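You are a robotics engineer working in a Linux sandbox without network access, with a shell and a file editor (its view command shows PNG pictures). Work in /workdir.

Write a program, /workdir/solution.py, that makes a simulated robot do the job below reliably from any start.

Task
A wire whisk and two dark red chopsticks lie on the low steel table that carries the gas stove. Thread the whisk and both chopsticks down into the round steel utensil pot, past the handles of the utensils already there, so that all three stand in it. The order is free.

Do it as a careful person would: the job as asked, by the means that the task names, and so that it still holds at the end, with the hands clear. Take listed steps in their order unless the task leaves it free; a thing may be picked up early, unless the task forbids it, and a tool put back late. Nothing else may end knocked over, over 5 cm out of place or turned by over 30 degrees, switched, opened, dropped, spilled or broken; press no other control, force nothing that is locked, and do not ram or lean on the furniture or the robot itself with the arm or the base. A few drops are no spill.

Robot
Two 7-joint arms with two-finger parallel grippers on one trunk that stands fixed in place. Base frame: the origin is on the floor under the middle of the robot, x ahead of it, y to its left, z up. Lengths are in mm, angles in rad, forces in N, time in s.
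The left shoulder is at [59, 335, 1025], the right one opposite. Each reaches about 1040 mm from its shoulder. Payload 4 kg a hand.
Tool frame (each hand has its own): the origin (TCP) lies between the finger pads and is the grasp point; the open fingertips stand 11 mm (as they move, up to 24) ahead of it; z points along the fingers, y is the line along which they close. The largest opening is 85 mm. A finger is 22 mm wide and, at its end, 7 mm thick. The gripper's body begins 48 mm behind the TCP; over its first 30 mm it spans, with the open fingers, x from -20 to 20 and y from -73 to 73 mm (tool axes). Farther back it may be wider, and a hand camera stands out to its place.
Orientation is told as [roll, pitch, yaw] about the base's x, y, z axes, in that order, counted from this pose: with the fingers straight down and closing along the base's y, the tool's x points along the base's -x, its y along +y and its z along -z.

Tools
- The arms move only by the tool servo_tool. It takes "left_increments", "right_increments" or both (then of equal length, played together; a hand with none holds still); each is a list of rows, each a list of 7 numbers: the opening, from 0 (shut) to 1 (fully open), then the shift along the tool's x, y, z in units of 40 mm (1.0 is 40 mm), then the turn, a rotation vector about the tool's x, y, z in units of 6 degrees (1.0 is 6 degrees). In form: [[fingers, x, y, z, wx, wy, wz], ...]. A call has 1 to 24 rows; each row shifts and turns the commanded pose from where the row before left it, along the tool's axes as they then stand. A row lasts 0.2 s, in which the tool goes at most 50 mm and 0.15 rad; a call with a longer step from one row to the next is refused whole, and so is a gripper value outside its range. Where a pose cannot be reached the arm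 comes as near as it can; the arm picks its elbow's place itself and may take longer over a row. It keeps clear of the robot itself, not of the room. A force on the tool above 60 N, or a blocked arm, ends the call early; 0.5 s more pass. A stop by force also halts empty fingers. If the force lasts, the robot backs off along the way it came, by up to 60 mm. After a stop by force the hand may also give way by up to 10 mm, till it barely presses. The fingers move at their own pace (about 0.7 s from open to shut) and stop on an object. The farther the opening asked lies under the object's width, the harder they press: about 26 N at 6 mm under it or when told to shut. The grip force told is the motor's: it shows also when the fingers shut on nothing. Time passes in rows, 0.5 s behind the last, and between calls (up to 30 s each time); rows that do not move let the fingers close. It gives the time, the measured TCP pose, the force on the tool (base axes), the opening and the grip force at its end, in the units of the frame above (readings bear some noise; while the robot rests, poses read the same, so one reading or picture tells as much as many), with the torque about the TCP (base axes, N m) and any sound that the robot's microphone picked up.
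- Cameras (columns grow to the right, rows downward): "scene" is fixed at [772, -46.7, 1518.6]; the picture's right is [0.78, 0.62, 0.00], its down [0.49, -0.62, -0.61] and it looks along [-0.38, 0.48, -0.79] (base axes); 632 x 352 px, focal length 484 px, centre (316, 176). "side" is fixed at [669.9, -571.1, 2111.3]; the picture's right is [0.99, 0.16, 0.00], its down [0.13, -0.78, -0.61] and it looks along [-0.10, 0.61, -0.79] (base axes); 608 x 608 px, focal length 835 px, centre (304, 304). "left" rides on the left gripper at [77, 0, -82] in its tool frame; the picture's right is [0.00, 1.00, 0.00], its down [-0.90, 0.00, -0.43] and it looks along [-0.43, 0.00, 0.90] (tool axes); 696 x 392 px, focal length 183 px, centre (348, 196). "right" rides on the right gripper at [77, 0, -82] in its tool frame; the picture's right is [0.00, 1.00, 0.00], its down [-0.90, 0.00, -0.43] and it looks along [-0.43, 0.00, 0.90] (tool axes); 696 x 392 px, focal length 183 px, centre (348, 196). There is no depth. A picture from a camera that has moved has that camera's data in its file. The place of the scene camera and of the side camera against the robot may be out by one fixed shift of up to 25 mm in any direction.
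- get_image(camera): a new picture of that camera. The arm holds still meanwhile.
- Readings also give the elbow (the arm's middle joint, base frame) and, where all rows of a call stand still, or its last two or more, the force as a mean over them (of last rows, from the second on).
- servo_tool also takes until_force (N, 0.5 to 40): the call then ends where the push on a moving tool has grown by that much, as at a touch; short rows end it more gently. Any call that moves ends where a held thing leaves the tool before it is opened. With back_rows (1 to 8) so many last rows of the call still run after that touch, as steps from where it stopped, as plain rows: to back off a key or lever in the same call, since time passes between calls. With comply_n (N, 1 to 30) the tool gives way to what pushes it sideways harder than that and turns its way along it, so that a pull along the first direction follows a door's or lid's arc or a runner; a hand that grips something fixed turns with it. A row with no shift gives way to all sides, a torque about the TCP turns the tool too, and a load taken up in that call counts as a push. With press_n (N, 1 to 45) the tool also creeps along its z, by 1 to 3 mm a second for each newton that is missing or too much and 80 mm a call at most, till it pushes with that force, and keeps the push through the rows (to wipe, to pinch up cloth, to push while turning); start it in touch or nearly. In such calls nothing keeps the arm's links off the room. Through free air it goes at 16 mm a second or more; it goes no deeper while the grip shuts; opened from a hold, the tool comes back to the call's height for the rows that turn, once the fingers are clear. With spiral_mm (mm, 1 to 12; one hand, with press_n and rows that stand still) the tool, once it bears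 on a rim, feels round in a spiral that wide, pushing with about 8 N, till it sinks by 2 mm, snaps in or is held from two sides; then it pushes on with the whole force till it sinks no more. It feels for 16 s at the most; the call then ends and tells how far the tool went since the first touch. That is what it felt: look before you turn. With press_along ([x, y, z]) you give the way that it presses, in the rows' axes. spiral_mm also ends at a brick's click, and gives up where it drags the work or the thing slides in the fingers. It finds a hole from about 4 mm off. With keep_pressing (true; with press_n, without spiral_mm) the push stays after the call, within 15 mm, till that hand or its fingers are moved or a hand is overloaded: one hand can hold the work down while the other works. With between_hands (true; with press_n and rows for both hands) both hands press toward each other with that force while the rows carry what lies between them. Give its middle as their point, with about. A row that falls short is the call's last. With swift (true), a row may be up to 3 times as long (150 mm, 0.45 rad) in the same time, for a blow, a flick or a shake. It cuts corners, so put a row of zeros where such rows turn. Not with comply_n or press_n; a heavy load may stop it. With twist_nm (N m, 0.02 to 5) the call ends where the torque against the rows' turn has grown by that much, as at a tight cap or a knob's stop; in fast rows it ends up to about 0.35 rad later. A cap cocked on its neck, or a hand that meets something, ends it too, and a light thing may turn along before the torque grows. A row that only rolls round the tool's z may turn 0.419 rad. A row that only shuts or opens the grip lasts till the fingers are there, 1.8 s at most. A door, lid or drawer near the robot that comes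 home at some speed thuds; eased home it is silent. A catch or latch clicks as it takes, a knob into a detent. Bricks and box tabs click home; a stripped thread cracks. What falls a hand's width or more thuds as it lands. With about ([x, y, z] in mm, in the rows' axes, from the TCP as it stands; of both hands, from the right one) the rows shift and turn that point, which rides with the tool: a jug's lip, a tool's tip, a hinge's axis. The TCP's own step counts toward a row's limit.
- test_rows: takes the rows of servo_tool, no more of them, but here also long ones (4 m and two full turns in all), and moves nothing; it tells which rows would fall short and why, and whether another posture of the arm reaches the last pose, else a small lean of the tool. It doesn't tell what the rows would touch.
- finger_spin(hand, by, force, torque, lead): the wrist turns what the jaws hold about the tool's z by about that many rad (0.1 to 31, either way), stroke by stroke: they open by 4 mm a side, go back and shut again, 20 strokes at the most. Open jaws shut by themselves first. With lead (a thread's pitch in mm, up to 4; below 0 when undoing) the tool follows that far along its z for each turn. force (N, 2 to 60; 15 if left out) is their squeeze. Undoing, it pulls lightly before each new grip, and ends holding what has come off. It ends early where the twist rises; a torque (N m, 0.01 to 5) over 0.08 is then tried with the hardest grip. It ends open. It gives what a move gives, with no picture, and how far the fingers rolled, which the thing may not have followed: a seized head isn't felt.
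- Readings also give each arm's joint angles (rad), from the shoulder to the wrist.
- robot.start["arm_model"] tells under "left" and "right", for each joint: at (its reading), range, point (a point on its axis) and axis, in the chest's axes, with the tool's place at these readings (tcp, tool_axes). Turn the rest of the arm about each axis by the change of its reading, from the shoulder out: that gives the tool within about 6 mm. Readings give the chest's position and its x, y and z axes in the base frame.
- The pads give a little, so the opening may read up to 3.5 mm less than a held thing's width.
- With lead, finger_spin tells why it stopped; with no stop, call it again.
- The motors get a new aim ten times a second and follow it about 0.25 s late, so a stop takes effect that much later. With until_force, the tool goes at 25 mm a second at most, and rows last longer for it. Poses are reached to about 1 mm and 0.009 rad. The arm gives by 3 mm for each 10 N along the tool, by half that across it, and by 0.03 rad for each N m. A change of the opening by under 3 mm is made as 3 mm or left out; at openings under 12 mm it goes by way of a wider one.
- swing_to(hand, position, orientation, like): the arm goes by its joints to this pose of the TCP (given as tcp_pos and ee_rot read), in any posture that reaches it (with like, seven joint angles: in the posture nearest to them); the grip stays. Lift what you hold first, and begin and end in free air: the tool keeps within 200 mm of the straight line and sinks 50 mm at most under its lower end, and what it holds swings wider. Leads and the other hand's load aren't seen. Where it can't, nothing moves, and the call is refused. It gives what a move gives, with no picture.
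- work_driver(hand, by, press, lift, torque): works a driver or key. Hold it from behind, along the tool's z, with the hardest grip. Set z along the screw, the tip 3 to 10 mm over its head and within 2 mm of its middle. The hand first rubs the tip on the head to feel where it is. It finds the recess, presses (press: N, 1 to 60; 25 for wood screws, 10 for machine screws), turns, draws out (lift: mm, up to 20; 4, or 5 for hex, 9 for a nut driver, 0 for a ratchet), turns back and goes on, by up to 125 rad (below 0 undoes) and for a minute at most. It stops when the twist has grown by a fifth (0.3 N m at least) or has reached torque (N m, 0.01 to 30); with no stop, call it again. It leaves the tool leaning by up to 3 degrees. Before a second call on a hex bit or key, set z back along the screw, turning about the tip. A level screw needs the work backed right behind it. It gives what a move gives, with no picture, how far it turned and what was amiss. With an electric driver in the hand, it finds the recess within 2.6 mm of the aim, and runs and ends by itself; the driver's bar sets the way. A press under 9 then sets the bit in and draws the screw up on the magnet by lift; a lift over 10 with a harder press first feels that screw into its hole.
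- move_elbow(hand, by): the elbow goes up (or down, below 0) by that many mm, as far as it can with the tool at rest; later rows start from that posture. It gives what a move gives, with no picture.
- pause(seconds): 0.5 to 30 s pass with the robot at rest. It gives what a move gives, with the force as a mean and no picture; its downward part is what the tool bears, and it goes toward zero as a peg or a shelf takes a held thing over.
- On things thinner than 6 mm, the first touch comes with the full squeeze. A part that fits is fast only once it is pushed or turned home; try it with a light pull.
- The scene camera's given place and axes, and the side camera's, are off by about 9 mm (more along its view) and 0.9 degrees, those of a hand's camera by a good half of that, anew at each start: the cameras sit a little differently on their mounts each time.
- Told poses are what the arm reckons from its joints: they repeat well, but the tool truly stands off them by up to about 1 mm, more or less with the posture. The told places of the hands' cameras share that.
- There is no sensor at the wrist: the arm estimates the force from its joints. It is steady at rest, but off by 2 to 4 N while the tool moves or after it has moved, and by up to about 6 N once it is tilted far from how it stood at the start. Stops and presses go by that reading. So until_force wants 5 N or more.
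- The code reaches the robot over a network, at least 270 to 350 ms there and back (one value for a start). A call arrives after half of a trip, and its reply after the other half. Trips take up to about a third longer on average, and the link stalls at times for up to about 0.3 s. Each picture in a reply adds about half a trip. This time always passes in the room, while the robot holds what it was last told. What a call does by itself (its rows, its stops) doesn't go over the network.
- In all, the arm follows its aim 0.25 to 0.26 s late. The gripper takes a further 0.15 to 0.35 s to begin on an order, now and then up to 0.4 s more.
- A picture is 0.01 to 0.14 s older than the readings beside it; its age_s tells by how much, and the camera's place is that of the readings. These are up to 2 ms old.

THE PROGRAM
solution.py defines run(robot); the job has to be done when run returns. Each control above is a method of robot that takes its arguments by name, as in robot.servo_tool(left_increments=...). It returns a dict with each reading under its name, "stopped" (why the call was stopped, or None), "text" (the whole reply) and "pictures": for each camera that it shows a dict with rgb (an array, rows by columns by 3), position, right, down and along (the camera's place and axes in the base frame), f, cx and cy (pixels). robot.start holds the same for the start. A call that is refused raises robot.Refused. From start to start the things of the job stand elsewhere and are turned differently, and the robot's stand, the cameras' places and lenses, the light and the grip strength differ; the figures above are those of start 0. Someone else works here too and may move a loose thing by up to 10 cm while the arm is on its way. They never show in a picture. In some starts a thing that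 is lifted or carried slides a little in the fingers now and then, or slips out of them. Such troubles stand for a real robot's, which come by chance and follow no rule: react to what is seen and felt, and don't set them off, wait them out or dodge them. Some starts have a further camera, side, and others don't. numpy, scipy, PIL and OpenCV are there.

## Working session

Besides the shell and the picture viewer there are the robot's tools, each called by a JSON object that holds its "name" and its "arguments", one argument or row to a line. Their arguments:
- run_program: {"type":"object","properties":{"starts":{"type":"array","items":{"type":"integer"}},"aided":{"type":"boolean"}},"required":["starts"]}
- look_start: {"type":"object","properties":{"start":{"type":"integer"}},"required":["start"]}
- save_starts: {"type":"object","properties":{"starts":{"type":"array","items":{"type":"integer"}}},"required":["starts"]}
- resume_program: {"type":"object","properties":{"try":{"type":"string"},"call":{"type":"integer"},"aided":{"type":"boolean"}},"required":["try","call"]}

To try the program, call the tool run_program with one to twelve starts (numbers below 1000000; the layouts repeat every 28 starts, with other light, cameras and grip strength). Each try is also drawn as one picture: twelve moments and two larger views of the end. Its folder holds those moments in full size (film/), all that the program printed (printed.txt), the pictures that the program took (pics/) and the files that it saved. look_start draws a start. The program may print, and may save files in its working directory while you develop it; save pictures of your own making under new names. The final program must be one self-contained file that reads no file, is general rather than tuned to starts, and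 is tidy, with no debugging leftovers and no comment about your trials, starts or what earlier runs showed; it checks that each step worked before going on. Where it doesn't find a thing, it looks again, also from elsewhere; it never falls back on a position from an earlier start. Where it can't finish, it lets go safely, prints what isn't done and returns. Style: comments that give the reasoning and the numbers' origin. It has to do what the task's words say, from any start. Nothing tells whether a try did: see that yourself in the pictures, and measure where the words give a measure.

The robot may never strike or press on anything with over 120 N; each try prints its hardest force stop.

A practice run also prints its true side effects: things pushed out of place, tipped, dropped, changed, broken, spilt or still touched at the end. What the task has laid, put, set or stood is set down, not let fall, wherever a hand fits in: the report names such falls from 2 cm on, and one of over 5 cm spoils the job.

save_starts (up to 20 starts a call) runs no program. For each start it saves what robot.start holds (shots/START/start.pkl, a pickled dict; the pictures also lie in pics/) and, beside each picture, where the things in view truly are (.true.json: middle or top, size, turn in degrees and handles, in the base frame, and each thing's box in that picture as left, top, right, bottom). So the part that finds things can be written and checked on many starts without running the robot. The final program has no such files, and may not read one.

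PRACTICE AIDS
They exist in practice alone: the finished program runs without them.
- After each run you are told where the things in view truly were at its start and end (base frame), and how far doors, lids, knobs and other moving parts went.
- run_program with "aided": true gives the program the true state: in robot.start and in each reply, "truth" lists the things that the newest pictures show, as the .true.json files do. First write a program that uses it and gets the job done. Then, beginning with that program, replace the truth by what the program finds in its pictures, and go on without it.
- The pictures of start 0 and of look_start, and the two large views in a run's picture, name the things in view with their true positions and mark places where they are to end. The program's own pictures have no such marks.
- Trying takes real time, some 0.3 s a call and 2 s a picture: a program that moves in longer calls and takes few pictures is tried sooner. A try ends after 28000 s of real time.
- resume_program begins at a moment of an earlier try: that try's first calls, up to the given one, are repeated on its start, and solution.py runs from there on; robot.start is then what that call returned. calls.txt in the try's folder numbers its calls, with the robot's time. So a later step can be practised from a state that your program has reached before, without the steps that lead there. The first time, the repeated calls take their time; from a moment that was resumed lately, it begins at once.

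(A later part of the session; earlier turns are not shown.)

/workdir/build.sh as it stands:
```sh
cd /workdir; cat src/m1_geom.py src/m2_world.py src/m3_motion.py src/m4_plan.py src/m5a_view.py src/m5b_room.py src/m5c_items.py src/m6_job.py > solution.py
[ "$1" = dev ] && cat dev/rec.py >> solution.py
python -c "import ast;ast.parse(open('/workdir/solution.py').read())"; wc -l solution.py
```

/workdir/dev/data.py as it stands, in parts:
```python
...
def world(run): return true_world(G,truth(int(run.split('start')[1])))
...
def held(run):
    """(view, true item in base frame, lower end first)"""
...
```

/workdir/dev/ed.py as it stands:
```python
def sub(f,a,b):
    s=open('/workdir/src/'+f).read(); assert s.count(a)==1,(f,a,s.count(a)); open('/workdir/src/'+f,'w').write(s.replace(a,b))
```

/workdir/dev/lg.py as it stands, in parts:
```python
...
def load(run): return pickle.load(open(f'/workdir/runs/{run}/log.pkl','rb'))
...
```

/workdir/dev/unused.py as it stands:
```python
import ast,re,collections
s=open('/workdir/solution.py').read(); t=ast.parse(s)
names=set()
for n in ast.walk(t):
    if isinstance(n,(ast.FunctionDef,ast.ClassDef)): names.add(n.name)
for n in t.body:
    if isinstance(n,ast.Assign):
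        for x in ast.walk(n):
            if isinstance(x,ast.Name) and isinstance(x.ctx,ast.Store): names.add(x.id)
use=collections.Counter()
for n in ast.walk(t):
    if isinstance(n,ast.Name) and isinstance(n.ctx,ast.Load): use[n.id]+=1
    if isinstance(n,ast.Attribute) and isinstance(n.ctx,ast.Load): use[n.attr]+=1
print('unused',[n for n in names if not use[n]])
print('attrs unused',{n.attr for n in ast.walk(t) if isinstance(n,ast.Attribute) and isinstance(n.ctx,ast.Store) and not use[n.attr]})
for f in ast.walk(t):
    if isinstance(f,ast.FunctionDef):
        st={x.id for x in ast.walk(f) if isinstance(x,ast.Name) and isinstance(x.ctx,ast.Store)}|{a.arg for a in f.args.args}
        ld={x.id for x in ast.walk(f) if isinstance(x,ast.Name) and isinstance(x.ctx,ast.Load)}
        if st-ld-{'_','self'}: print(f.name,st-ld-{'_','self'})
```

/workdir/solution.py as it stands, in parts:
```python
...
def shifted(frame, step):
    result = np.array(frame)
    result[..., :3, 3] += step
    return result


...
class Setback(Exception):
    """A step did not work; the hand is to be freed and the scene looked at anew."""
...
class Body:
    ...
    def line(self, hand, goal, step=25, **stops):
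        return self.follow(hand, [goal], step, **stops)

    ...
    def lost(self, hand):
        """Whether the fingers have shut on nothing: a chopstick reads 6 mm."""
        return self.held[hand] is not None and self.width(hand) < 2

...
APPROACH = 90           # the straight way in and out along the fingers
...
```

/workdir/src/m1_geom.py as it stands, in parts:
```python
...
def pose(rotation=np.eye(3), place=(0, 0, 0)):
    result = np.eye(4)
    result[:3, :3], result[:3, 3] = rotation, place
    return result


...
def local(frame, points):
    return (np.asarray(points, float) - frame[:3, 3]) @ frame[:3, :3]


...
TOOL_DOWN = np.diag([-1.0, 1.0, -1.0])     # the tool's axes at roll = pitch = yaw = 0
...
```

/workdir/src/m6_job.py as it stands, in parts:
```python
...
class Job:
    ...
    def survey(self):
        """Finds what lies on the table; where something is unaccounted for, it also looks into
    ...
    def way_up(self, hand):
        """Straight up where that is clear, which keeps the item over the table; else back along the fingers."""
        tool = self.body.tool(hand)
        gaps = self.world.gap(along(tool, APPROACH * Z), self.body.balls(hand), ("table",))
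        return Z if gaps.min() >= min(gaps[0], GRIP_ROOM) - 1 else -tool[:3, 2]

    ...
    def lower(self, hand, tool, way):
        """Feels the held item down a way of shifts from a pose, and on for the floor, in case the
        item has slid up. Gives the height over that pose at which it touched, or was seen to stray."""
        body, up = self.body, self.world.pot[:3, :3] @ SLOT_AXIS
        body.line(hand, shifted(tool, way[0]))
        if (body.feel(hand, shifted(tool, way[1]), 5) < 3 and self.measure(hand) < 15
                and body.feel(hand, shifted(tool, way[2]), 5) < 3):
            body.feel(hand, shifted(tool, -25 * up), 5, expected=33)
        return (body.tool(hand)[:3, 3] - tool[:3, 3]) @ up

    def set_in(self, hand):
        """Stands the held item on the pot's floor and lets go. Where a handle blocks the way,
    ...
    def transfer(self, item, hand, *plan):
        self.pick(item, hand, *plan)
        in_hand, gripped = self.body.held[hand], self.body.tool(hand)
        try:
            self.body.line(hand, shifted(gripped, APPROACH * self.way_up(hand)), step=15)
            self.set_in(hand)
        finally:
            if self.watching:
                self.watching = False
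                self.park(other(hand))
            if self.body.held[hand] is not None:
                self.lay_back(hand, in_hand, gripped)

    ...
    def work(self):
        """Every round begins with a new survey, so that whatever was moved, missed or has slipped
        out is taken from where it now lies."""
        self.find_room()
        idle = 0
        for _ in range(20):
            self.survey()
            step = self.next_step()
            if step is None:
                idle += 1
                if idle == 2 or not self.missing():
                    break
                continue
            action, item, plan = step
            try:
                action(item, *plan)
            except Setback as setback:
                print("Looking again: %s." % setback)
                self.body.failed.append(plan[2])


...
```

```bash
cd /workdir/dev; sed -n 1,14p ../runs/021_start101/trace.txt | cut -c1-160; sed -n 1,14p ../runs/021_start110/trace.txt | cut -c1-160; cat > t_.py <<'EOF'
from data import *
def show(run,a,b,name):
    L=load(run); W=world(run); last=None
    for i in range(a,b):
        n,kw,r=L[i]
        w=[(local(W.bay,t['centre']).round().astype(int).tolist(),round(t['yaw'])) for t in r.get('truth',[]) if name in t['name']]
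        if 'left_width' not in r: print(i,n,kw,w); continue
        h=kw.get('hand') or ('left' if 'left_increments' in kw else 'right')
        T=pose(Rotation.from_euler('xyz',r[h+'_ee_rot']).as_matrix()@TOOL_DOWN,r[h+'_tcp_pos'])
        print(i,n[:5],h[0],r['t'],r[h+'_width'],r[h+'_gripper_force'],local(W.bay,T[:3,3]).round(1),np.round(r[h+'_force']),w if w!=last else '',(r.get('stopped') or '')[:20]); last=w
if __name__=='__main__':
    show('021_start101',57,70,'whisk'); print(); show('021_start110',76,90,'whisk'); print(); show('021_start110',211,221,'chop');show('021_start110',243,251,'chop');show('021_start110',289,297,'chop')
EOF
python t_.py
```

```text
#18 place_furniture True n3 (210.5 -568.4 677.7|-44.7) (342.4 134.1 0.0|1.0) (432.7 261.1 0.0|2.7)
#34 place_furniture True n7 (210.1 -565.5 679.3|-44.9) (346.0 135.9 0.0|-0.1) (436.6 265.5 0.0|-0.6)
#50 place_furniture True n11 (211.4 -566.0 679.7|-44.9) (344.7 135.7 0.0|-0.1) (435.3 265.3 0.0|-0.7)
#58 score_in_place 0.57
#58 score_in_place 0.53
#58 find_lying n2 ch[[20, 131], [240, 131]] ch[[128, 19], [345, 52]] wh[[17, 348], [302, 297]]
#58 pick wh[[17, 348], [302, 297]] right
#69 lying_shift [2.7, -2.4]
Looking again: the fingers shut to 0.0 mm on the whisk.
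#96 score_in_place 0.53
#96 score_in_place 0.47
#96 find_lying n3 ch[[180, 26], [397, 62]] ch[[19, 131], [239, 131]] wh[[54, 292], [327, 199]]
#96 pick wh[[54, 292], [327, 199]] right
#100 lying_shift [0.1, 0.4]
#21 place_furniture True n3 (508.7 -244.3 674.7|0.3) (342.0 134.5 0.0|-0.7) (431.9 263.0 0.0|-1.3)
#36 place_furniture True n7 (499.4 -250.3 680.0|0.1) (344.8 135.3 0.0|-0.5) (435.3 264.8 0.0|-0.3)
#64 place_furniture True n14 (498.4 -250.2 680.2|-0.1) (345.7 135.4 0.0|-0.3) (436.0 265.2 0.0|-0.9)
#77 score_in_place 0.60
#77 score_in_place 0.43
#77 find_lying n3 ch[[108, 22], [328, 32]] ch[[20, 130], [240, 129]] wh[[25, 209], [281, 344]]
#77 pick wh[[25, 209], [281, 344]] right
#88 lying_shift [-2.1, 3.4]
Looking again: the fingers shut to 0.0 mm on the whisk.
#111 score_in_place 0.57
#111 score_in_place 0.42
#111 find_lying n3 ch[[107, 23], [327, 35]] ch[[21, 131], [241, 131]] wh[[20, 181], [302, 244]]
#111 pick wh[[20, 181], [302, 244]] right
#119 lying_shift [-2.7, 0.8]
57 swing l 156.4 85.3 0.1 [ 25.9 214.8 261.4] [-1.  0. -1.] [([162, 323, 27], -58)] 
58 get_image {'camera': 'left'} [([162, 323, 27], -58)]
59 swing l 161.7 85.3 0.1 [-66.8 292.7 436.9] [-1.  0. -0.]  
60 swing l 164.2 85.3 0.0 [-247.4  786.1  479.1] [-1.  1. -1.]  
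61 swing l 167.5 85.3 0.0 [-674.9  905.3  514.5] [-1.  0. -0.]  
62 servo r 170.0 61.9 0.1 [101.4 119.8 514.6] [-1. -0. -1.]  
63 swing r 173.0 62.6 0.1 [289.3   2.8 532.2] [ 0. -0. -0.]  
64 swing r 175.6 62.6 0.1 [431.8 -40.3 620.6] [-2. -1. -1.]  
65 swing r 178.1 62.6 0.0 [528.6  43.9 649.9] [-0. -1.  0.]  
66 swing r 180.7 62.6 0.0 [542.8 183.  553.5] [ 0. -3. -2.]  
67 swing r 183.2 62.6 0.1 [444.5 304.3 300.2] [ 0.  0. -1.]  
68 swing r 185.6 62.6 0.1 [240.3 278.4 114.6] [-0.  1. -3.]  
69 get_image {'camera': 'right'} [([162, 323, 27], -58)]

76 swing l 196.2 85.0 0.0 [111.5  87.3 271.9] [-0. -1.  0.] [([152, 279, 27], 25)] 
77 get_image {'camera': 'left'} [([152, 279, 27], 25)]
78 swing l 203.0 85.0 0.1 [ 46.3 288.4 352.7] [-1. -1.  0.]  
79 swing l 205.9 85.0 0.1 [-25.1 489.3 456.4] [-1. -1. -1.]  
80 swing l 208.7 85.0 0.0 [-129.3  803.7  514.7] [-2. -2. -0.]  
81 servo r 211.1 62.3 0.1 [-130.6 -303.1  514.8] [-1.  2. -1.]  
82 swing r 213.7 62.3 0.0 [  -2.7 -413.9  521. ] [-1.  2. -1.]  
83 swing r 216.1 62.3 0.0 [ 177.9 -413.6  583.6] [ 0.  2. -2.]  
84 swing r 218.6 61.9 0.1 [ 355.6 -261.2  616.7] [-2.  3. -2.]  
85 swing r 221.0 62.3 0.1 [438.    8.5 556.1] [-3.  1. -1.]  
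86 swing r 223.3 62.3 0.0 [375.6 211.4 341. ] [-3.  1. -0.]  
87 swing r 225.7 62.3 0.1 [189.6 260.8 115.8] [-1.  1.  0.]  
88 get_image {'camera': 'right'} [([152, 279, 27], 25)]
89 servo r 227.3 61.9 0.1 [189.7 262.5 115.4] [-3.  0. -0.]  

211 swing r 510.9 19.9 0.1 [ 86.2 128.4 133.9] [ 1.  1. -0.] [([217, 28, 3], -177), ([130, 130, 3], 0)] 
212 swing r 513.7 19.9 0.0 [ 31.7 131.3 115. ] [ 0.  2. -1.]  
213 get_image {'camera': 'right'} [([217, 28, 3], -177), ([130, 130, 3], 0)]
214 servo r 515.3 19.9 0.1 [ 31.7 131.3 115.4] [ 1.  2. -1.]  
215 servo r 519.4 19.9 0.1 [ 46.2 131.   34.4] [-0.  1. -2.]  
216 servo r 521.6 19.9 0.2 [ 48.2 130.9  25.7] [-1.  0.  1.]  stopped in row 7 (ri
217 servo r 522.6 19.9 0.1 [ 48.  130.9  25.7] [-1.  0.  0.]  
218 servo r 524.9 5.9 28.7 [ 48.  130.9  25.9] [-2.  1.  0.] [([217, 28, 3], -177), ([130, 131, 3], 0)] 
219 servo r 526.8 0.0 23.5 [ 46.8 131.5 104.9] [ 0.  2. -2.] [([217, 28, 3], -177), ([124, 131, 7], 0)] stopped in row 7 (ri
220 swing r 529.7 0.0 23.3 [209.9 304.1 226.9] [-1.  1. -1.]  
243 get_image {'camera': 'left'} [([217, 28, 3], -177), ([124, 131, 7], 0)]
244 servo l 584.5 19.9 0.0 [ 11.5 132.2 111.9] [ 0. -0. -1.] [([217, 28, 3], -177), ([124, 131, 7], 0)] 
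245 servo l 588.6 19.9 0.0 [ 40.8 132.   34.7] [-1. -1. -0.]  
246 servo l 590.9 19.9 0.0 [ 43.7 131.9  27.3] [-0. -1.  1.]  stopped in row 7 (le
247 servo l 592.0 19.9 0.0 [ 43.8 131.6  27.3] [-0. -1.  1.]  
248 servo l 594.2 5.9 28.3 [ 43.8 131.6  27.4] [-1. -1.  1.] [([217, 28, 3], -177), ([124, 131, 7], -1)] 
249 servo l 595.9 0.0 24.4 [ 43.4 131.5  82.9] [-0. -2. -0.] [([217, 28, 3], -177), ([122, 131, 7], -1)] stopped in row 5 (le
250 swing l 598.6 0.0 24.1 [100.  131.2 129.5] [ 0. -0.  0.]  
289 swing r 692.4 20.3 0.0 [ 47.1 132.6 114.7] [-0.  1. -0.] [([217, 28, 3], -177), ([122, 131, 7], -1)] 
290 get_image {'camera': 'right'} [([217, 28, 3], -177), ([122, 131, 7], -1)]
291 servo r 694.0 20.3 0.0 [ 48.7 135.5 115. ] [-0.  1. -2.]  
292 servo r 698.1 19.9 0.0 [ 48.  134.5  32.6] [-0.  1. -1.]  
293 servo r 700.3 19.9 0.0 [ 48.2 134.3  24.3] [-2.  1. -0.]  stopped in row 7 (ri
294 servo r 701.3 19.9 0.2 [ 48.2 134.3  24.3] [-2.  1. -1.]  
295 servo r 703.5 5.9 28.5 [ 47.8 134.2  25.1] [-2.  1. -1.] [([217, 28, 3], -177), ([122, 132, 7], -1)] 
296 servo r 705.8 5.9 28.5 [ 48.1 134.4 115.9] [-0.  1. -1.] [([217, 28, 3], -177), ([122, 132, 98], -1)] 
```

```bash
cd /workdir/dev; cat > t2_.py <<'EOF'
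from t_ import *
show('021_start101',69,82,'whisk'); print(); show('021_start110',88,100,'whisk')
print();show('021_start110',356,364,'chop');show('021_start110',381,389,'chop');show('021_start110',406,414,'chop')
EOF
python t2_.py; grep -c "held thing left" ../runs/01[5-9]*/trace.txt ../runs/02*/trace.txt | grep -v ":0"; grep "held thing left" ../runs/01[5-9]*/trace.txt | cut -c1-110; grep "shut to" ../runs/01[5-9]*/trace.txt
```

```text
69 get_image {'camera': 'right'} [([162, 323, 27], -58)]
70 servo r 187.3 62.6 0.0 [240.1 276.5 113.4] [-0.  0. -3.] [([162, 323, 27], -58)] 
71 servo r 190.7 61.9 0.0 [224.7 296.1  67.5] [-0.  0. -4.] [([199, 269, 27], -64)] stopped in row 5 (ri
72 servo r 192.4 62.6 0.1 [222.9 298.9  61.3] [-1.  2. -0.] [([199, 268, 27], -65)] stopped in row 2 (ri
73 servo r 195.1 65.3 0.1 [217.7 304.9  42.7] [0. 1. 2.] [([200, 268, 27], -65)] 
74 servo r 196.6 64.3 0.1 [217.7 305.9  42.6] [-0.  1. -0.] [([200, 266, 27], -66)] stopped in row 3 (ri
75 servo r 198.0 62.6 0.3 [216.4 304.7  37.7] [ 0.  1. -2.] [([196, 256, 27], -69)] stopped in row 2 (ri
76 servo r 199.2 62.9 0.8 [215.2 306.7  37.2] [0. 0. 1.]  
77 servo r 201.9 0.0 15.1 [213.8 307.1  33.4] [-2.  2. -4.]  
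78 servo r 204.4 61.9 0.0 [214.  307.8  34.6] [-1.  3. -2.] [([194, 243, 27], -65)] 
79 servo r 206.4 61.9 0.1 [239.3 276.2 113.8] [-1. -1. -2.] [([195, 245, 27], -65)] 
80 swing r 209.7 61.9 0.2 [334.4 306.5 164. ] [-1.  2. -1.]  
81 swing r 212.2 61.9 0.1 [411.  287.1 243.2] [-2.  2. -2.]  

88 get_image {'camera': 'right'} [([152, 279, 27], 25)]
89 servo r 227.3 61.9 0.1 [189.7 262.5 115.4] [-3.  0. -0.] [([152, 279, 27], 25)] 
90 servo r 231.4 62.3 0.3 [196.8 295.7  41.8] [-2. -0.  1.] [([159, 216, 21], 10)] 
91 servo r 232.8 62.3 0.0 [197.6 295.9  41.1] [-2. -0.  0.] [([161, 217, 21], 9)] stopped in row 2 (ri
92 servo r 234.3 62.3 0.1 [197.5 296.7  40.1] [-3. -0. -1.] [([163, 217, 21], 9)] stopped in row 2 (ri
93 servo r 236.9 0.0 22.2 [197.4 296.1  40.1] [-2.  0. -1.]  
94 servo r 239.5 62.3 0.2 [197.3 296.2  40.2] [-2.  0. -1.]  
95 servo r 241.5 62.3 0.0 [189.4 262.  116.3] [-1.  1. -1.]  
96 swing r 243.9 62.3 0.0 [311.9 314.3 212.3] [-4.  3. -1.]  
97 swing r 246.0 62.3 0.0 [398.2 290.4 321.6] [-4.  0. -1.]  
98 swing r 248.2 62.3 0.1 [420.3 254.8 397.8] [-3.  1. -2.]  
99 swing r 250.4 62.3 0.1 [384.7 211.6 397.9] [-2.  2. -1.]  

356 get_image {'camera': 'right'} [([220, 63, 3], 167), ([409, 289, 102], -110)]
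357 servo r 855.1 19.9 0.0 [125.4  85.2 114.8] [0. 2. 0.] [([220, 63, 3], 167), ([409, 289, 102], -110)] 
358 servo r 859.1 19.9 0.1 [138.4  83.6  34.8] [-1.  1. -1.]  
359 servo r 861.4 19.9 0.0 [140.1  82.9  26. ] [-2.  2. -1.]  stopped in row 7 (ri
360 servo r 862.4 19.9 0.0 [139.9  83.   26. ] [-2.  2. -1.]  
361 servo r 864.6 5.9 28.8 [139.5  82.4  26.2] [-1.  0. -1.] [([220, 64, 3], 167), ([409, 289, 102], -110)] 
362 servo r 866.7 0.0 24.2 [140.1  81.8 108.1] [ 0.  1. -1.] [([215, 64, 3], 168), ([409, 289, 102], -110)] stopped in row 7 (ri
363 swing r 870.2 0.0 24.3 [192.1 188.2 231. ] [-2.  1. -1.]  
381 get_image {'camera': 'right'} [([215, 64, 3], 168), ([409, 289, 102], -110)]
382 servo r 913.4 20.3 0.1 [101.   90.5 111.2] [-1.  1. -1.] [([215, 64, 3], 168), ([409, 289, 102], -110)] 
383 servo r 917.5 20.3 0.1 [127.7  85.   35.4] [-0.  3. -1.]  
384 servo r 919.6 20.3 0.2 [130.4  84.6  26.5] [-1.  2.  0.]  stopped in row 6 (ri
385 servo r 920.6 20.3 0.0 [130.6  84.2  27.6] [-0.  1. -1.]  
386 servo r 923.1 5.9 28.3 [130.6  84.3  27.6] [-0.  1. -1.] [([215, 65, 3], 167), ([409, 289, 102], -110)] 
387 servo r 924.7 0.0 21.8 [131.7  84.4  84.2] [ 0.  1. -3.] [([214, 65, 3], 167), ([409, 289, 102], -110)] stopped in row 5 (ri
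388 swing r 930.0 0.0 21.5 [211.5 193.5 391.6] [-2.  1. -1.]  
406 get_image {'camera': 'right'} [([214, 65, 3], 167), ([409, 289, 102], -110)]
407 servo r 973.0 19.6 0.2 [109.7  89.5 115.1] [-1.  3. -1.] [([214, 65, 3], 167), ([409, 289, 102], -110)] 
408 servo r 977.0 19.6 0.1 [123.7  86.9  34.3] [-1.  2.  1.]  
409 servo r 979.4 19.6 0.1 [125.2  86.7  25.8] [-0.  2.  1.]  stopped in row 8 (ri
410 servo r 980.4 19.6 0.1 [125.2  86.7  25.8] [-0.  2.  0.]  
411 servo r 982.6 5.9 28.6 [125.2  86.7  25.9] [-0.  2.  1.] [([215, 67, 3], 167), ([409, 289, 102], -110)] 
412 servo r 984.8 5.9 28.3 [124.7  87.4 116.9] [-1.  2. -1.] [([214, 67, 91], 167), ([409, 289, 102], -110)] 
413 swing r 987.9 5.9 28.5 [201.9 168.3 161.7] [-1.  2. -2.] [([281, 118, 137], 142), ([409, 289, 102], -110)] 
../runs/015_start0/trace.txt:3
../runs/016_start16/trace.txt:2
../runs/016_start23/trace.txt:4
../runs/016_start27/trace.txt:2
../runs/017_start29/trace.txt:4
../runs/017_start32/trace.txt:1
../runs/017_start33/trace.txt:2
../runs/017_start34/trace.txt:1
../runs/017_start37/trace.txt:2
../runs/017_start39/trace.txt:2
../runs/020_start52/trace.txt:1
../runs/021_start110/trace.txt:4
../runs/015_start0/trace.txt:  #120 swing l t297 [599.3, 300.4, 981.5] F [-1, -1, 1] w 7.2  stopped (left hand
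../runs/015_start0/trace.txt:Looking again: a swing ended early: stopped (left hand): the held thing left the 
../runs/015_start0/trace.txt:  #155 servo l t377 [484.3, 339.2, 789.5] F [1, -1, 2] w 0.0  stopped in row 7 (l
../runs/016_start16/trace.txt:  #143 swing r t345 [656.5, -56.9, 852.2] F [1, -1, -1] w 0.0  stopped (right ha
../runs/016_start16/trace.txt:Looking again: a swing ended early: stopped (right hand): the held thing left th
../runs/016_start23/trace.txt:  #111 swing r t285 [652.1, -25.3, 874.2] F [0, 1, 2] w 17.2  stopped (right han
../runs/016_start23/trace.txt:Looking again: a swing ended early: stopped (right hand): the held thing left th
../runs/016_start23/trace.txt:  #137 swing r t352 [657.1, -83.3, 906.6] F [2, 1, 0] w 0.0  stopped (right hand
../runs/016_start23/trace.txt:Looking again: a swing ended early: stopped (right hand): the held thing left th
../runs/016_start27/trace.txt:  #93 servo r t237 [717.9, -20.4, 768.2] F [-1, 0, -1] w 0.0  stopped in row 5 (
../runs/016_start27/trace.txt:  #166 servo r t406 [547.4, -118.6, 781.9] F [-2, 0, -1] w 0.0  stopped in row 6
../runs/017_start29/trace.txt:  #89 servo r t233 [604.6, -20.8, 788.3] F [-1, 1, 0] w 16.4  stopped in row 6 (
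../runs/017_start29/trace.txt:  #115 swing r t296 [666.2, 23.8, 907.0] F [0, -2, 4] w 0.0  stopped (right hand
../runs/017_start29/trace.txt:Looking again: a swing ended early: stopped (right hand): the held thing left th
../runs/017_start29/trace.txt:  #252 servo r t627 [626.9, -172.6, 789.9] F [-1, 2, -1] w 0.0  stopped in row 7
../runs/017_start32/trace.txt:  #143 servo l t371 [548.5, -69.0, 781.5] F [-1, 0, 0] w 0.0  stopped in row 6 (
../runs/017_start33/trace.txt:  #96 servo l t261 [732.3, 81.5, 803.5] F [-1, -1, 0] w 17.6  stopped in row 7 (
../runs/017_start33/trace.txt:  #197 servo l t517 [506.3, 133.0, 765.8] F [2, -2, 0] w 0.0  stopped in row 7 (
../runs/017_start34/trace.txt:  #175 servo r t417 [624.9, -46.6, 794.6] F [1, -2, -3] w 0.0  stopped in row 7 
../runs/017_start37/trace.txt:  #136 servo r t338 [548.0, -120.0, 788.3] F [1, 0, -1] w 0.0  stopped in row 7 
../runs/017_start37/trace.txt:  #246 servo r t593 [704.9, -175.9, 795.1] F [1, 1, -1] w 0.0  stopped in row 7 
../runs/017_start39/trace.txt:  #139 servo l t340 [548.2, -20.2, 795.8] F [-1, 1, -3] w 0.0  stopped in row 7 
../runs/017_start39/trace.txt:  #163 servo l t395 [537.2, -21.5, 784.9] F [0, 1, -2] w 0.0  stopped in row 7 (
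../runs/015_start17/trace.txt:Looking again: the fingers shut to 0.0 mm on the whisk.
../runs/017_start30/trace.txt:Looking again: the fingers shut to 0.0 mm on the chopstick.
```

```bash
cd /workdir; cat > /tmp/e.py <<'EOF'
import sys; sys.path.insert(0,'/workdir/dev')
from ed import sub
sub('m6_job.py','''            self.body.line(hand, shifted(gripped, APPROACH * self.way_up(hand)), step=15)
            self.set_in(hand)
''','''            stopped = self.body.line(hand, shifted(gripped, APPROACH * self.way_up(hand)), step=15)
            if stopped or self.body.lost(hand):
                raise Setback("the %s did not come up with the hand" % item.kind)
            self.set_in(hand)
''')
EOF
python /tmp/e.py; cat > dev/test_pot.py <<'EOF'

_si=Job.set_in; _seen=set()
def _s(self,hand):
    k=self.body.held[hand].kind
    if k not in _seen:
        _seen.add(k); self.world.pot=self.world.pot@pose(place=(-45,20,0) if k=='whisk' else (20,25,0))
    _si(self,hand)
Job.set_in=_s
EOF
sh build.sh dev; cat dev/test_pot.py >> solution.py
```

```text
1618 solution.py
```

{"name": "run_program", "arguments": {
  "starts": [133,146],
  "aided": true
}}

```text
start 133: the program ran to its end; ended at 977 s after 413 calls; force stops 0; side effects: none; picture: runs/022_start133/film.png
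truly, at the start (base frame, mm): whisk middle [675.0, 3.0, 707.0], turned -7.0 degrees; utensil pot top [935.0, -35.0, 684.0], turned 0.0 degrees; red lacquer chopstick middle [632.0, -274.0, 683.0], turned -171.0 degrees; red lacquer chopstick middle [642.0, -126.0, 683.0], turned 38.0 degrees; near burner knob middle [532.0, 245.0, 789.0], turned to 0.0 degrees (shut 0.0, open 160.0); black wok middle [712.0, 186.0, 912.0], turned -132.0 degrees; glass wok lid middle [765.0, 245.0, 984.0], turned 0.0 degrees
truly, at the end (base frame, mm): whisk middle [937.0, -1.0, 819.0], turned 24.0 degrees; utensil pot top [935.0, -35.0, 684.0], turned 0.0 degrees; red lacquer chopstick middle [917.0, -16.0, 782.0], turned -113.0 degrees; red lacquer chopstick middle [912.0, -8.0, 782.0], turned -115.0 degrees; far burner knob middle [532.0, 580.0, 789.0], turned to 0.0 degrees (shut 0.0, open 160.0)
truly, parts that move: near burner knob turns from 0 (shut) to 160 (open) degrees: 0 at the start, 0 to 0 on the way, 0 at the end; far burner knob turns from 0 (shut) to 160 (open) degrees: 0 at the start, 0 to 0 on the way, 0 at the end; steel worktop first drawer slides from 0 (shut) to 464 (open) mm: 0 at the start, 0 to 0 on the way, 0 at the end; steel worktop first left door turns from 0 (shut) to 92 (open) degrees: 0 at the start, 0 to 0 on the way, 0 at the end

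start 146: the program ran to its end; ended at 1245 s after 508 calls; force stops 0; side effects: none; picture: runs/022_start146/film.png
truly, at the start (base frame, mm): whisk middle [680.0, -70.0, 707.0], turned 0.0 degrees; utensil pot top [935.0, -35.0, 684.0], turned 0.0 degrees; red lacquer chopstick middle [716.0, -271.0, 683.0], turned -176.0 degrees; red lacquer chopstick middle [705.0, 7.0, 683.0], turned 178.0 degrees; black wok middle [712.0, 186.0, 912.0], turned -132.0 degrees; near burner knob middle [532.0, 245.0, 789.0], turned to 0.0 degrees (shut 0.0, open 160.0); glass wok lid middle [765.0, 245.0, 984.0], turned 0.0 degrees; slotted wooden block middle [845.0, -165.0, 750.0], turned 0.0 degrees
truly, at the end (base frame, mm): whisk middle [937.0, -6.0, 818.0], turned 33.0 degrees; utensil pot top [935.0, -35.0, 684.0], turned 0.0 degrees; red lacquer chopstick middle [905.0, -20.0, 781.0], turned 88.0 degrees; red lacquer chopstick middle [908.0, -11.0, 783.0], turned 69.0 degrees; far burner knob middle [532.0, 580.0, 789.0], turned to 0.0 degrees (shut 0.0, open 160.0)
truly, parts that move: near burner knob turns from 0 (shut) to 160 (open) degrees: 0 at the start, 0 to 0 on the way, 0 at the end; far burner knob turns from 0 (shut) to 160 (open) degrees: 0 at the start, 0 to 0 on the way, 0 at the end; steel worktop first drawer slides from 0 (shut) to 464 (open) mm: 0 at the start, 0 to 0 on the way, 0 at the end
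```

```bash
cd /workdir; for s in 133 146; do echo == $s; cut -c1-150 runs/022_start$s/trace.txt; done
```

```text
== 133
#19 place_furniture True n3 (497.6 -297.3 686.0|-0.3) (345.7 135.9 0.0|-0.4) (436.2 265.6 0.0|1.3)
#34 place_furniture True n7 (499.3 -300.3 680.1|-0.1) (345.0 136.1 0.0|0.0) (434.5 265.3 0.0|-0.5)
#63 place_furniture True n14 (499.0 -300.2 679.9|-0.1) (345.0 136.0 0.0|-0.1) (434.8 265.8 0.0|-0.8)
#77 score_in_place 0.57
#77 score_in_place 0.48
#77 find_lying n3 ch[[56, 108], [230, 243]] ch[[22, 10], [239, 43]] wh[[29, 315], [317, 288]]
#77 pick wh[[29, 315], [317, 288]] right
#91 lying_shift [2.8, -2.7]
#104 held_item p-0.0 y-0.0 tip[200, 0, 9] -> p1.0 y-0.0 tip[200, 0, 12] 0.25 w42.2 foot[-7, 22, 180]
#104 score_in_place -0.00
#106 held_item p-0.0 y-0.0 tip[200, 0, 9] -> p-0.1 y-0.0 tip[200, 0, 10] 0.19 w42.2 foot[-10, 20, 180]
#106 score_in_place -0.01
#108 held_item p-0.0 y-0.0 tip[200, 0, 9] -> p1.0 y-0.0 tip[200, 0, 12] 0.23 w42.2 foot[-7, 22, 179]
#108 score_in_place -0.08
#110 lay_back 
Looking again: the whisk does not show over the pot.
#130 score_in_place 0.14
#130 score_in_place 0.47
#140 place_furniture True n6 (499.5 -300.6 680.4|-0.1) (344.7 136.4 0.0|0.2) (434.2 265.4 0.0|-0.2)
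#140 find_lying n3 ch[[56, 108], [230, 243]] ch[[21, 9], [238, 44]] wh[[260, 252], [83, 24]]
#140 pick wh[[260, 252], [83, 24]] right
#144 lying_shift [-3.0, 5.4]
#158 held_item p12.1 y-0.0 tip[185, -1, 50] -> p19.1 y-0.0 tip[178, -1, 73] 0.17 w40.7 foot[13, 28, 178]
#158 score_in_place 0.41
#162 held_item p19.1 y-0.0 tip[178, -1, 73] -> p18.9 y-0.0 tip[178, -1, 75] 0.16 w40.7 foot[-9, 20, 179]
#162 score_in_place 0.42
#165 held_item p18.9 y-0.0 tip[178, -1, 75] -> p19.6 y-0.0 tip[176, -1, 80] 0.14 w40.7 foot[-5, 23, 130]
#165 score_in_place 0.38
#168 lower -2.8
#188 score_in_place 0.52
#188 score_in_place 0.47
#188 find_lying n3 ch[[56, 108], [230, 243]] ch[[20, 9], [238, 44]]
#188 pick ch[[56, 108], [230, 243]] right
#192 lying_shift [0.1, -0.4]
  #198 servo r t480 [579.2, -173.5, 759.6] F [0, -1, -1] w 0.0  stopped in row 5 (right hand): the held thing left the tool; the commanded pose is now
#198 lay_back 
Looking again: the chopstick did not come up with the hand.
#212 score_in_place 0.52
#212 score_in_place 0.47
#212 find_lying n3 ch[[55, 108], [229, 243]] ch[[19, 9], [237, 44]]
#212 pick ch[[55, 108], [229, 243]] right
#216 lying_shift [-0.1, -0.1]
  #222 servo r t534 [574.4, -176.9, 765.8] F [1, 1, -1] w 0.0  stopped in row 5 (right hand): the held thing left the tool; the commanded pose is now 
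#222 lay_back 
Looking again: the chopstick did not come up with the hand.
#237 score_in_place 0.51
#237 score_in_place 0.47
#237 find_lying n3 ch[[53, 108], [228, 241]] ch[[20, 9], [237, 44]]
#237 pick ch[[53, 108], [228, 241]] right
#241 lying_shift [-0.4, 0.2]
#256 held_item p10.0 y0.1 tip[194, 1, 58] -> p9.9 y0.1 tip[194, 1, 57] 0.38 w6.1 foot[-23, 1, 180]
#256 score_in_place 0.05
#258 held_item p10.0 y0.1 tip[194, 1, 58] -> p10.3 y0.1 tip[194, 1, 58] 0.41 w6.1 foot[-22, 1, 180]
#258 score_in_place -0.01
#260 held_item p10.0 y0.1 tip[194, 1, 58] -> p10.3 y0.1 tip[194, 1, 59] 0.44 w6.1 foot[-21, 1, 180]
#260 score_in_place 0.03
#263 lay_back 
Looking again: the chopstick does not show over the pot.
#283 score_in_place 0.11
#283 score_in_place 0.47
#293 place_furniture True n6 (499.0 -300.3 679.3|-0.1) (345.5 136.2 0.0|0.2) (435.7 266.1 0.0|3.7)
#293 find_lying n3 ch[[92, 133], [267, 268]] ch[[21, 9], [238, 43]]
#293 pick ch[[92, 133], [267, 268]] right
#297 lying_shift [-0.3, -0.3]
#311 held_item p10.0 y-0.1 tip[183, -1, 56] -> p9.4 y-0.1 tip[184, -1, 53] 0.42 w6.1 foot[-24, 0, 181]
#311 score_in_place 0.51
#314 held_item p9.4 y-0.1 tip[184, -1, 53] -> p8.9 y-0.1 tip[184, -1, 53] 0.40 w6.1 foot[-24, 3, 130]
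#314 score_in_place 0.40
#316 lower 0.8
#337 score_in_place 0.50
#337 score_in_place 0.47
#337 find_lying n3 ch[[20, 9], [237, 43]]
#337 shift ch[[20, 9], [237, 43]] right open0 ch[[14, 49], [231, 83]]
#340 lying_shift [-0.9, 0.3]
#360 score_in_place 0.49
#360 score_in_place 0.47
#360 find_lying n3 ch[[21, 12], [228, 85]]
#360 pick ch[[21, 12], [228, 85]] right
#368 lying_shift [-0.4, 1.6]
#382 held_item p0.1 y0.2 tip[188, 1, 23] -> p-1.5 y0.2 tip[187, 1, 17] 0.36 w6.1 foot[-28, 1, 181]
#382 score_in_place 0.42
#385 held_item p-1.5 y0.2 tip[187, 1, 17] -> p-1.7 y0.2 tip[188, 1, 18] 0.28 w6.1 foot[-21, 3, 129]
#385 score_in_place 0.31
#388 lower -1.4
#409 score_in_place 0.46
#409 score_in_place 0.46
#409 find_lying n3 
All three stand in the pot.
calls 413 t 976.5 cpu 91
== 146
#20 place_furniture True n3 (510.3 -293.3 671.9|0.6) (340.8 133.8 0.0|-1.0) (430.6 262.2 0.0|1.2)
#35 place_furniture True n7 (499.3 -300.5 680.1|0.0) (345.7 135.6 0.0|-0.3) (435.6 265.4 0.0|1.0)
#64 place_furniture True n14 (500.0 -300.4 680.5|0.1) (345.1 135.5 0.0|-0.4) (435.1 265.2 0.0|-0.9)
#78 score_in_place 0.58
#78 score_in_place 0.50
#78 find_lying n3 ch[[314, 303], [95, 312]] ch[[106, 23], [325, 36]] wh[[35, 230], [324, 232]]
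#78 pick wh[[35, 230], [324, 232]] right
#91 lying_shift [-4.9, 6.2]
  #96 servo r t247 [720.1, -71.0, 804.1] F [0, 1, -1] w 0.0  stopped in row 7 (right hand): the held thing left the tool; the commanded pose is now th
#96 lay_back 
Looking again: the whisk did not come up with the hand.
#113 score_in_place 0.53
#113 score_in_place 0.46
#113 find_lying n3 ch[[316, 303], [96, 312]] ch[[106, 22], [326, 37]] wh[[60, 240], [348, 218]]
#113 pick wh[[60, 240], [348, 218]] right
#117 lying_shift [2.5, 1.2]
#130 held_item p-12.1 y0.2 tip[195, 0, -30] -> p-5.9 y0.2 tip[199, 0, -6] 0.23 w41.2 foot[11, 32, 178]
#130 score_in_place -0.03
#132 held_item p-12.1 y0.2 tip[195, 0, -30] -> p-5.5 y0.2 tip[199, 0, -6] 0.22 w41.2 foot[10, 32, 178]
#132 score_in_place -0.08
#135 held_item p-12.1 y0.2 tip[195, 0, -30] -> p-4.6 y0.2 tip[199, 0, -3] 0.23 w41.2 foot[13, 33, 177]
#135 score_in_place 0.01
#138 lay_back 
Looking again: the whisk does not show over the pot.
#160 score_in_place 0.09
#160 score_in_place 0.46
#171 place_furniture True n6 (499.7 -299.9 680.1|-0.0) (345.2 135.7 0.0|-0.0) (435.0 265.8 0.0|1.7)
#171 find_lying n3 ch[[316, 303], [96, 312]] ch[[107, 21], [327, 37]] wh[[73, 50], [233, 291]]
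#171 pick wh[[73, 50], [233, 291]] right
#176 lying_shift None
Looking again: the whisk is no longer where it was.
#188 score_in_place 0.54
#188 score_in_place 0.46
#188 find_lying n3 ch[[315, 303], [95, 312]] ch[[106, 22], [326, 36]] wh[[40, -3], [203, 236]]
#188 pick wh[[40, -3], [203, 236]] right
#196 lying_shift [6.6, -1.5]
#211 held_item p11.8 y-0.4 tip[196, -2, 51] -> p16.9 y-0.4 tip[191, -2, 68] 0.25 w40.4 foot[6, 26, 178]
#211 score_in_place 0.47
#214 held_item p16.9 y-0.4 tip[191, -2, 68] -> p17.2 y-0.4 tip[190, -2, 72] 0.21 w40.4 foot[-6, 19, 130]
#214 score_in_place 0.32
#217 lower -22.3
#239 score_in_place 0.51
#239 score_in_place 0.46
#239 find_lying n3 ch[[316, 303], [96, 312]] ch[[107, 21], [326, 36]]
#239 shift ch[[316, 303], [96, 312]] right open0 ch[[314, 247], [94, 256]]
#244 lying_shift [2.6, -0.8]
#263 score_in_place 0.52
#263 score_in_place 0.47
#263 find_lying n3 ch[[93, 255], [313, 252]] ch[[107, 22], [326, 37]]
#263 pick ch[[93, 255], [313, 252]] right
#268 lying_shift [-0.0, -0.6]
#274 lay_back 
Looking again: the chopstick did not come up with the hand.
#287 score_in_place 0.50
#287 score_in_place 0.46
#287 find_lying n3 ch[[83, 252], [303, 252]] ch[[107, 22], [327, 36]]
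#287 pick ch[[83, 252], [303, 252]] right
#292 lying_shift [0.2, -0.7]
  #298 servo r t748 [616.9, -48.4, 780.3] F [1, 0, -1] w 0.0  stopped in row 6 (right hand): the held thing left the tool; the commanded pose is now t
#298 lay_back 
Looking again: the chopstick did not come up with the hand.
#311 score_in_place 0.50
#311 score_in_place 0.46
#311 find_lying n3 ch[[81, 253], [301, 252]] ch[[107, 22], [327, 36]]
#311 pick ch[[81, 253], [301, 252]] right
#316 lying_shift [-0.3, -0.4]
#332 held_item p-0.3 y0.1 tip[197, 0, 21] -> p-0.1 y0.1 tip[197, 0, 21] 0.47 w6.0 foot[-21, 3, 179]
#332 score_in_place 0.00
#334 held_item p-0.3 y0.1 tip[197, 0, 21] -> p0.3 y0.1 tip[197, 0, 23] 0.52 w6.0 foot[-20, 3, 179]
#334 score_in_place 0.01
#336 held_item p-0.3 y0.1 tip[197, 0, 21] -> p0.3 y0.1 tip[197, 0, 23] 0.48 w6.0 foot[-20, 3, 179]
#336 score_in_place 0.01
#338 lay_back 
Looking again: the chopstick does not show over the pot.
#359 score_in_place 0.09
#359 score_in_place 0.46
#369 place_furniture True n6 (500.1 -300.6 681.0|0.1) (344.6 135.6 0.0|-0.1) (434.2 266.0 0.0|-1.3)
#369 find_lying n3 ch[[84, 146], [275, 255]] ch[[106, 22], [326, 37]]
#369 pick ch[[84, 146], [275, 255]] right
#373 lying_shift [0.1, -0.8]
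  #379 servo r t937 [610.1, -139.6, 796.0] F [3, -1, 0] w 0.0  stopped in row 7 (right hand): the held thing left the tool; the commanded pose is now 
#379 lay_back 
Looking again: the chopstick did not come up with the hand.
#393 score_in_place 0.50
#393 score_in_place 0.47
#393 find_lying n3 ch[[81, 143], [273, 250]] ch[[106, 23], [326, 37]]
#393 pick ch[[81, 143], [273, 250]] right
#397 lying_shift [-0.0, -1.2]
#411 held_item p19.9 y-0.1 tip[176, 0, 87] -> p21.6 y-0.1 tip[173, 0, 93] 0.51 w6.0 foot[-15, 4, 179]
#411 score_in_place 0.49
#414 held_item p21.6 y-0.1 tip[173, 0, 93] -> p21.5 y-0.1 tip[173, 0, 93] 0.43 w6.0 foot[-23, 3, 129]
#414 score_in_place 0.45
#416 lower 0.8
#436 score_in_place 0.47
#436 score_in_place 0.46
#436 find_lying n3 ch[[106, 23], [326, 37]]
#436 shift ch[[106, 23], [326, 37]] right open0 ch[[103, 79], [322, 93]]
#439 lying_shift [0.9, 1.0]
#458 score_in_place 0.50
#458 score_in_place 0.46
#458 find_lying n3 ch[[326, 43], [110, 89]]
#458 pick ch[[326, 43], [110, 89]] right
#463 lying_shift [1.0, -0.4]
#477 held_item p10.0 y-0.1 tip[184, 0, 54] -> p11.7 y-0.1 tip[182, 0, 62] 0.48 w6.0 foot[-15, 4, 179]
#477 score_in_place 0.45
#480 held_item p11.7 y-0.1 tip[182, 0, 62] -> p11.6 y-0.1 tip[182, 0, 61] 0.39 w6.0 foot[-22, 3, 130]
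#480 score_in_place 0.32
#483 lower -0.6
#505 score_in_place 0.44
#505 score_in_place 0.46
#505 find_lying n3 
All three stand in the pot.
calls 509 t 1245.2 cpu 112
```

```bash
cd /workdir/dev; cat > t2_.py <<'EOF'
from t_ import *
show('022_start146',192,203,'whisk');show('022_start146',210,222,'whisk')
EOF
python t2_.py; grep -h " lower " ../runs/01[6-9]*/trace.txt ../runs/02*/trace.txt | awk '{print $3}' | sort -n | tr '\n' ' '
```

```text
192 swing r 484.4 62.0 0.1 [387.8 266.1 307.2] [-1.  1. -1.] [([120, 117, 27], 55)] 
193 swing r 486.8 62.0 0.0 [356.9 244.5 235.6] [0. 0. 1.]  
194 swing r 489.1 62.0 0.1 [283.1 201.5 167.7] [ 2. -2. -1.]  
195 swing r 491.3 62.0 0.0 [134.5 189.  118.1] [-0.  2.  1.]  
196 get_image {'camera': 'right'} [([120, 117, 27], 55)]
197 servo r 493.0 62.0 0.1 [134.9 191.  117.1] [ 0. -0.  1.]  
198 servo r 497.1 62.0 0.0 [147.9 166.3  39.9] [-1. -0.  0.]  
199 servo r 498.3 62.0 0.0 [149.3 165.5  33.2] [ 0. -2.  1.]  
200 servo r 500.8 45.6 32.2 [149.3 165.5  33.2] [ 2. -2. -0.]  
201 servo r 503.0 45.6 32.0 [134.6 191.7 118.2] [ 0. -1. -1.] [([105, 143, 112], 55)] 
202 swing r 508.4 45.6 31.4 [300.2 204.5 318.8] [ 1. -0. -2.] [([290, 156, 290], 71)] 
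210 swing l 536.0 85.2 0.1 [281.8 448.6 439.1] [1. 3. 0.] [([439, 306, 338], 72)] 
211 get_image {'camera': 'left'} [([439, 306, 338], 72)]
212 servo r 537.8 40.4 30.8 [417.6 306.1 382.1] [ 1.  1. -1.] [([423, 300, 340], 71)] 
213 servo r 540.9 40.4 30.4 [417.1 304.7 332.3] [ 0.  2. -0.] [([423, 299, 290], 73)] 
214 get_image {'camera': 'left'} [([423, 299, 290], 73)]
215 servo r 543.4 40.4 30.7 [400.6 312.2 318.6] [ 3.  1. -1.] [([406, 307, 276], 71)] 
216 servo r 549.0 37.6 29.6 [389.3 293.4 200.7] [ 1.  1. -0.] [([394, 289, 165], 65)] 
217 servo r 551.1 37.6 29.2 [387.8 289.3 184.3] [2. 0. 3.] [([393, 286, 149], 65)] stopped in row 4 (ri
218 servo r 552.2 37.6 29.2 [388.2 290.3 184.5] [1. 0. 0.]  
219 servo r 554.6 62.4 0.1 [388.2 290.4 184.8] [1. 0. 1.] [([437, 294, 138], 34)] 
220 servo r 557.4 62.4 0.0 [335.2 271.9 204.4] [ 1.  0. -1.]  
221 swing l 560.1 85.2 0.0 [193.2 607.5 437.8] [2. 1. 0.]  
-22.3 -17.6 -17.0 -14.5 -11.4 -9.9 -7.8 -7.3 -5.9 -5.1 -4.9 -4.8 -4.7 -4.5 -4.4 -4.1 -3.9 -3.9 -3.3 -3.2 -3.2 -2.9 -2.8 -2.7 -2.6 -2.5 -2.4 -2.4 -2.2 -2.2 -2.1 -2.0 -2.0 -1.9 -1.4 -1.3 -1.2 -1.1 -1.1 -1.1 -1.0 -0.9 -0.8 -0.8 -0.7 -0.6 -0.5 -0.4 -0.3 -0.2 -0.2 -0.2 -0.2 -0.1 -0.1 -0.1 -0.0 0.0 0.1 0.1 0.1 0.1 0.3 0.5 0.5 0.5 0.6 0.6 0.6 0.6 0.6 0.7 0.8 0.8 0.8 0.8 0.8 0.8 0.9 0.9 1.0 1.0 1.1 1.1 1.2 1.2 1.3 1.3 1.4 1.4 1.5 1.6 1.9 2.0 2.3 2.5 2.5 2.8 2.9 3.3 3.4 3.6 4.3 4.4 94.1 127.9 
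```

```bash
cd /workdir; rm -f dev/t2_.py; cat > /tmp/e.py <<'EOF'
import sys; sys.path.insert(0,'/workdir/dev')
from ed import sub
sub('m6_job.py','''        """Feels the held item down a way of shifts from a pose, and on for the floor, in case the
        item has slid up. Gives the height over that pose at which it touched, or was seen to stray."""''',
'''        """Feels the held item down a way of shifts from a pose. In case it has slid up in the fingers,
        they go on by up to 40 mm, which still leaves them over the rim. Gives the height over that
        pose at which the item touched, or was seen to stray."""''')
sub('m6_job.py','shifted(tool, -25 * up), 5, expected=33)','shifted(tool, -40 * up), 5, expected=48)')
sub('m6_job.py','for _ in range(20):\n            self.survey()','for _ in range(30):     # ten rounds an item\n            self.survey()')
EOF
python /tmp/e.py; sh build.sh; awk 'length>120{print FILENAME": "FNR": "length}' solution.py; python dev/unused.py; grep -nE "open\(|pickle|truth|Rec|trace|import " solution.py; grep -nE "#" solution.py | grep -iE "trial|start|run |runs|earlier|test" ; cp solution.py final_023.py
```

```text
1558 solution.py
unused ['__init__', '_']
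attrs unused set()
11:import collections
12:import copy
13:import itertools
15:import cv2
16:import numpy as np
17:from scipy import optimize
18:from scipy.spatial.transform import Rotation
728:    def in_the_open(after):
737:        found = in_the_open(after) and clear_grips(world, after, (item,))
```

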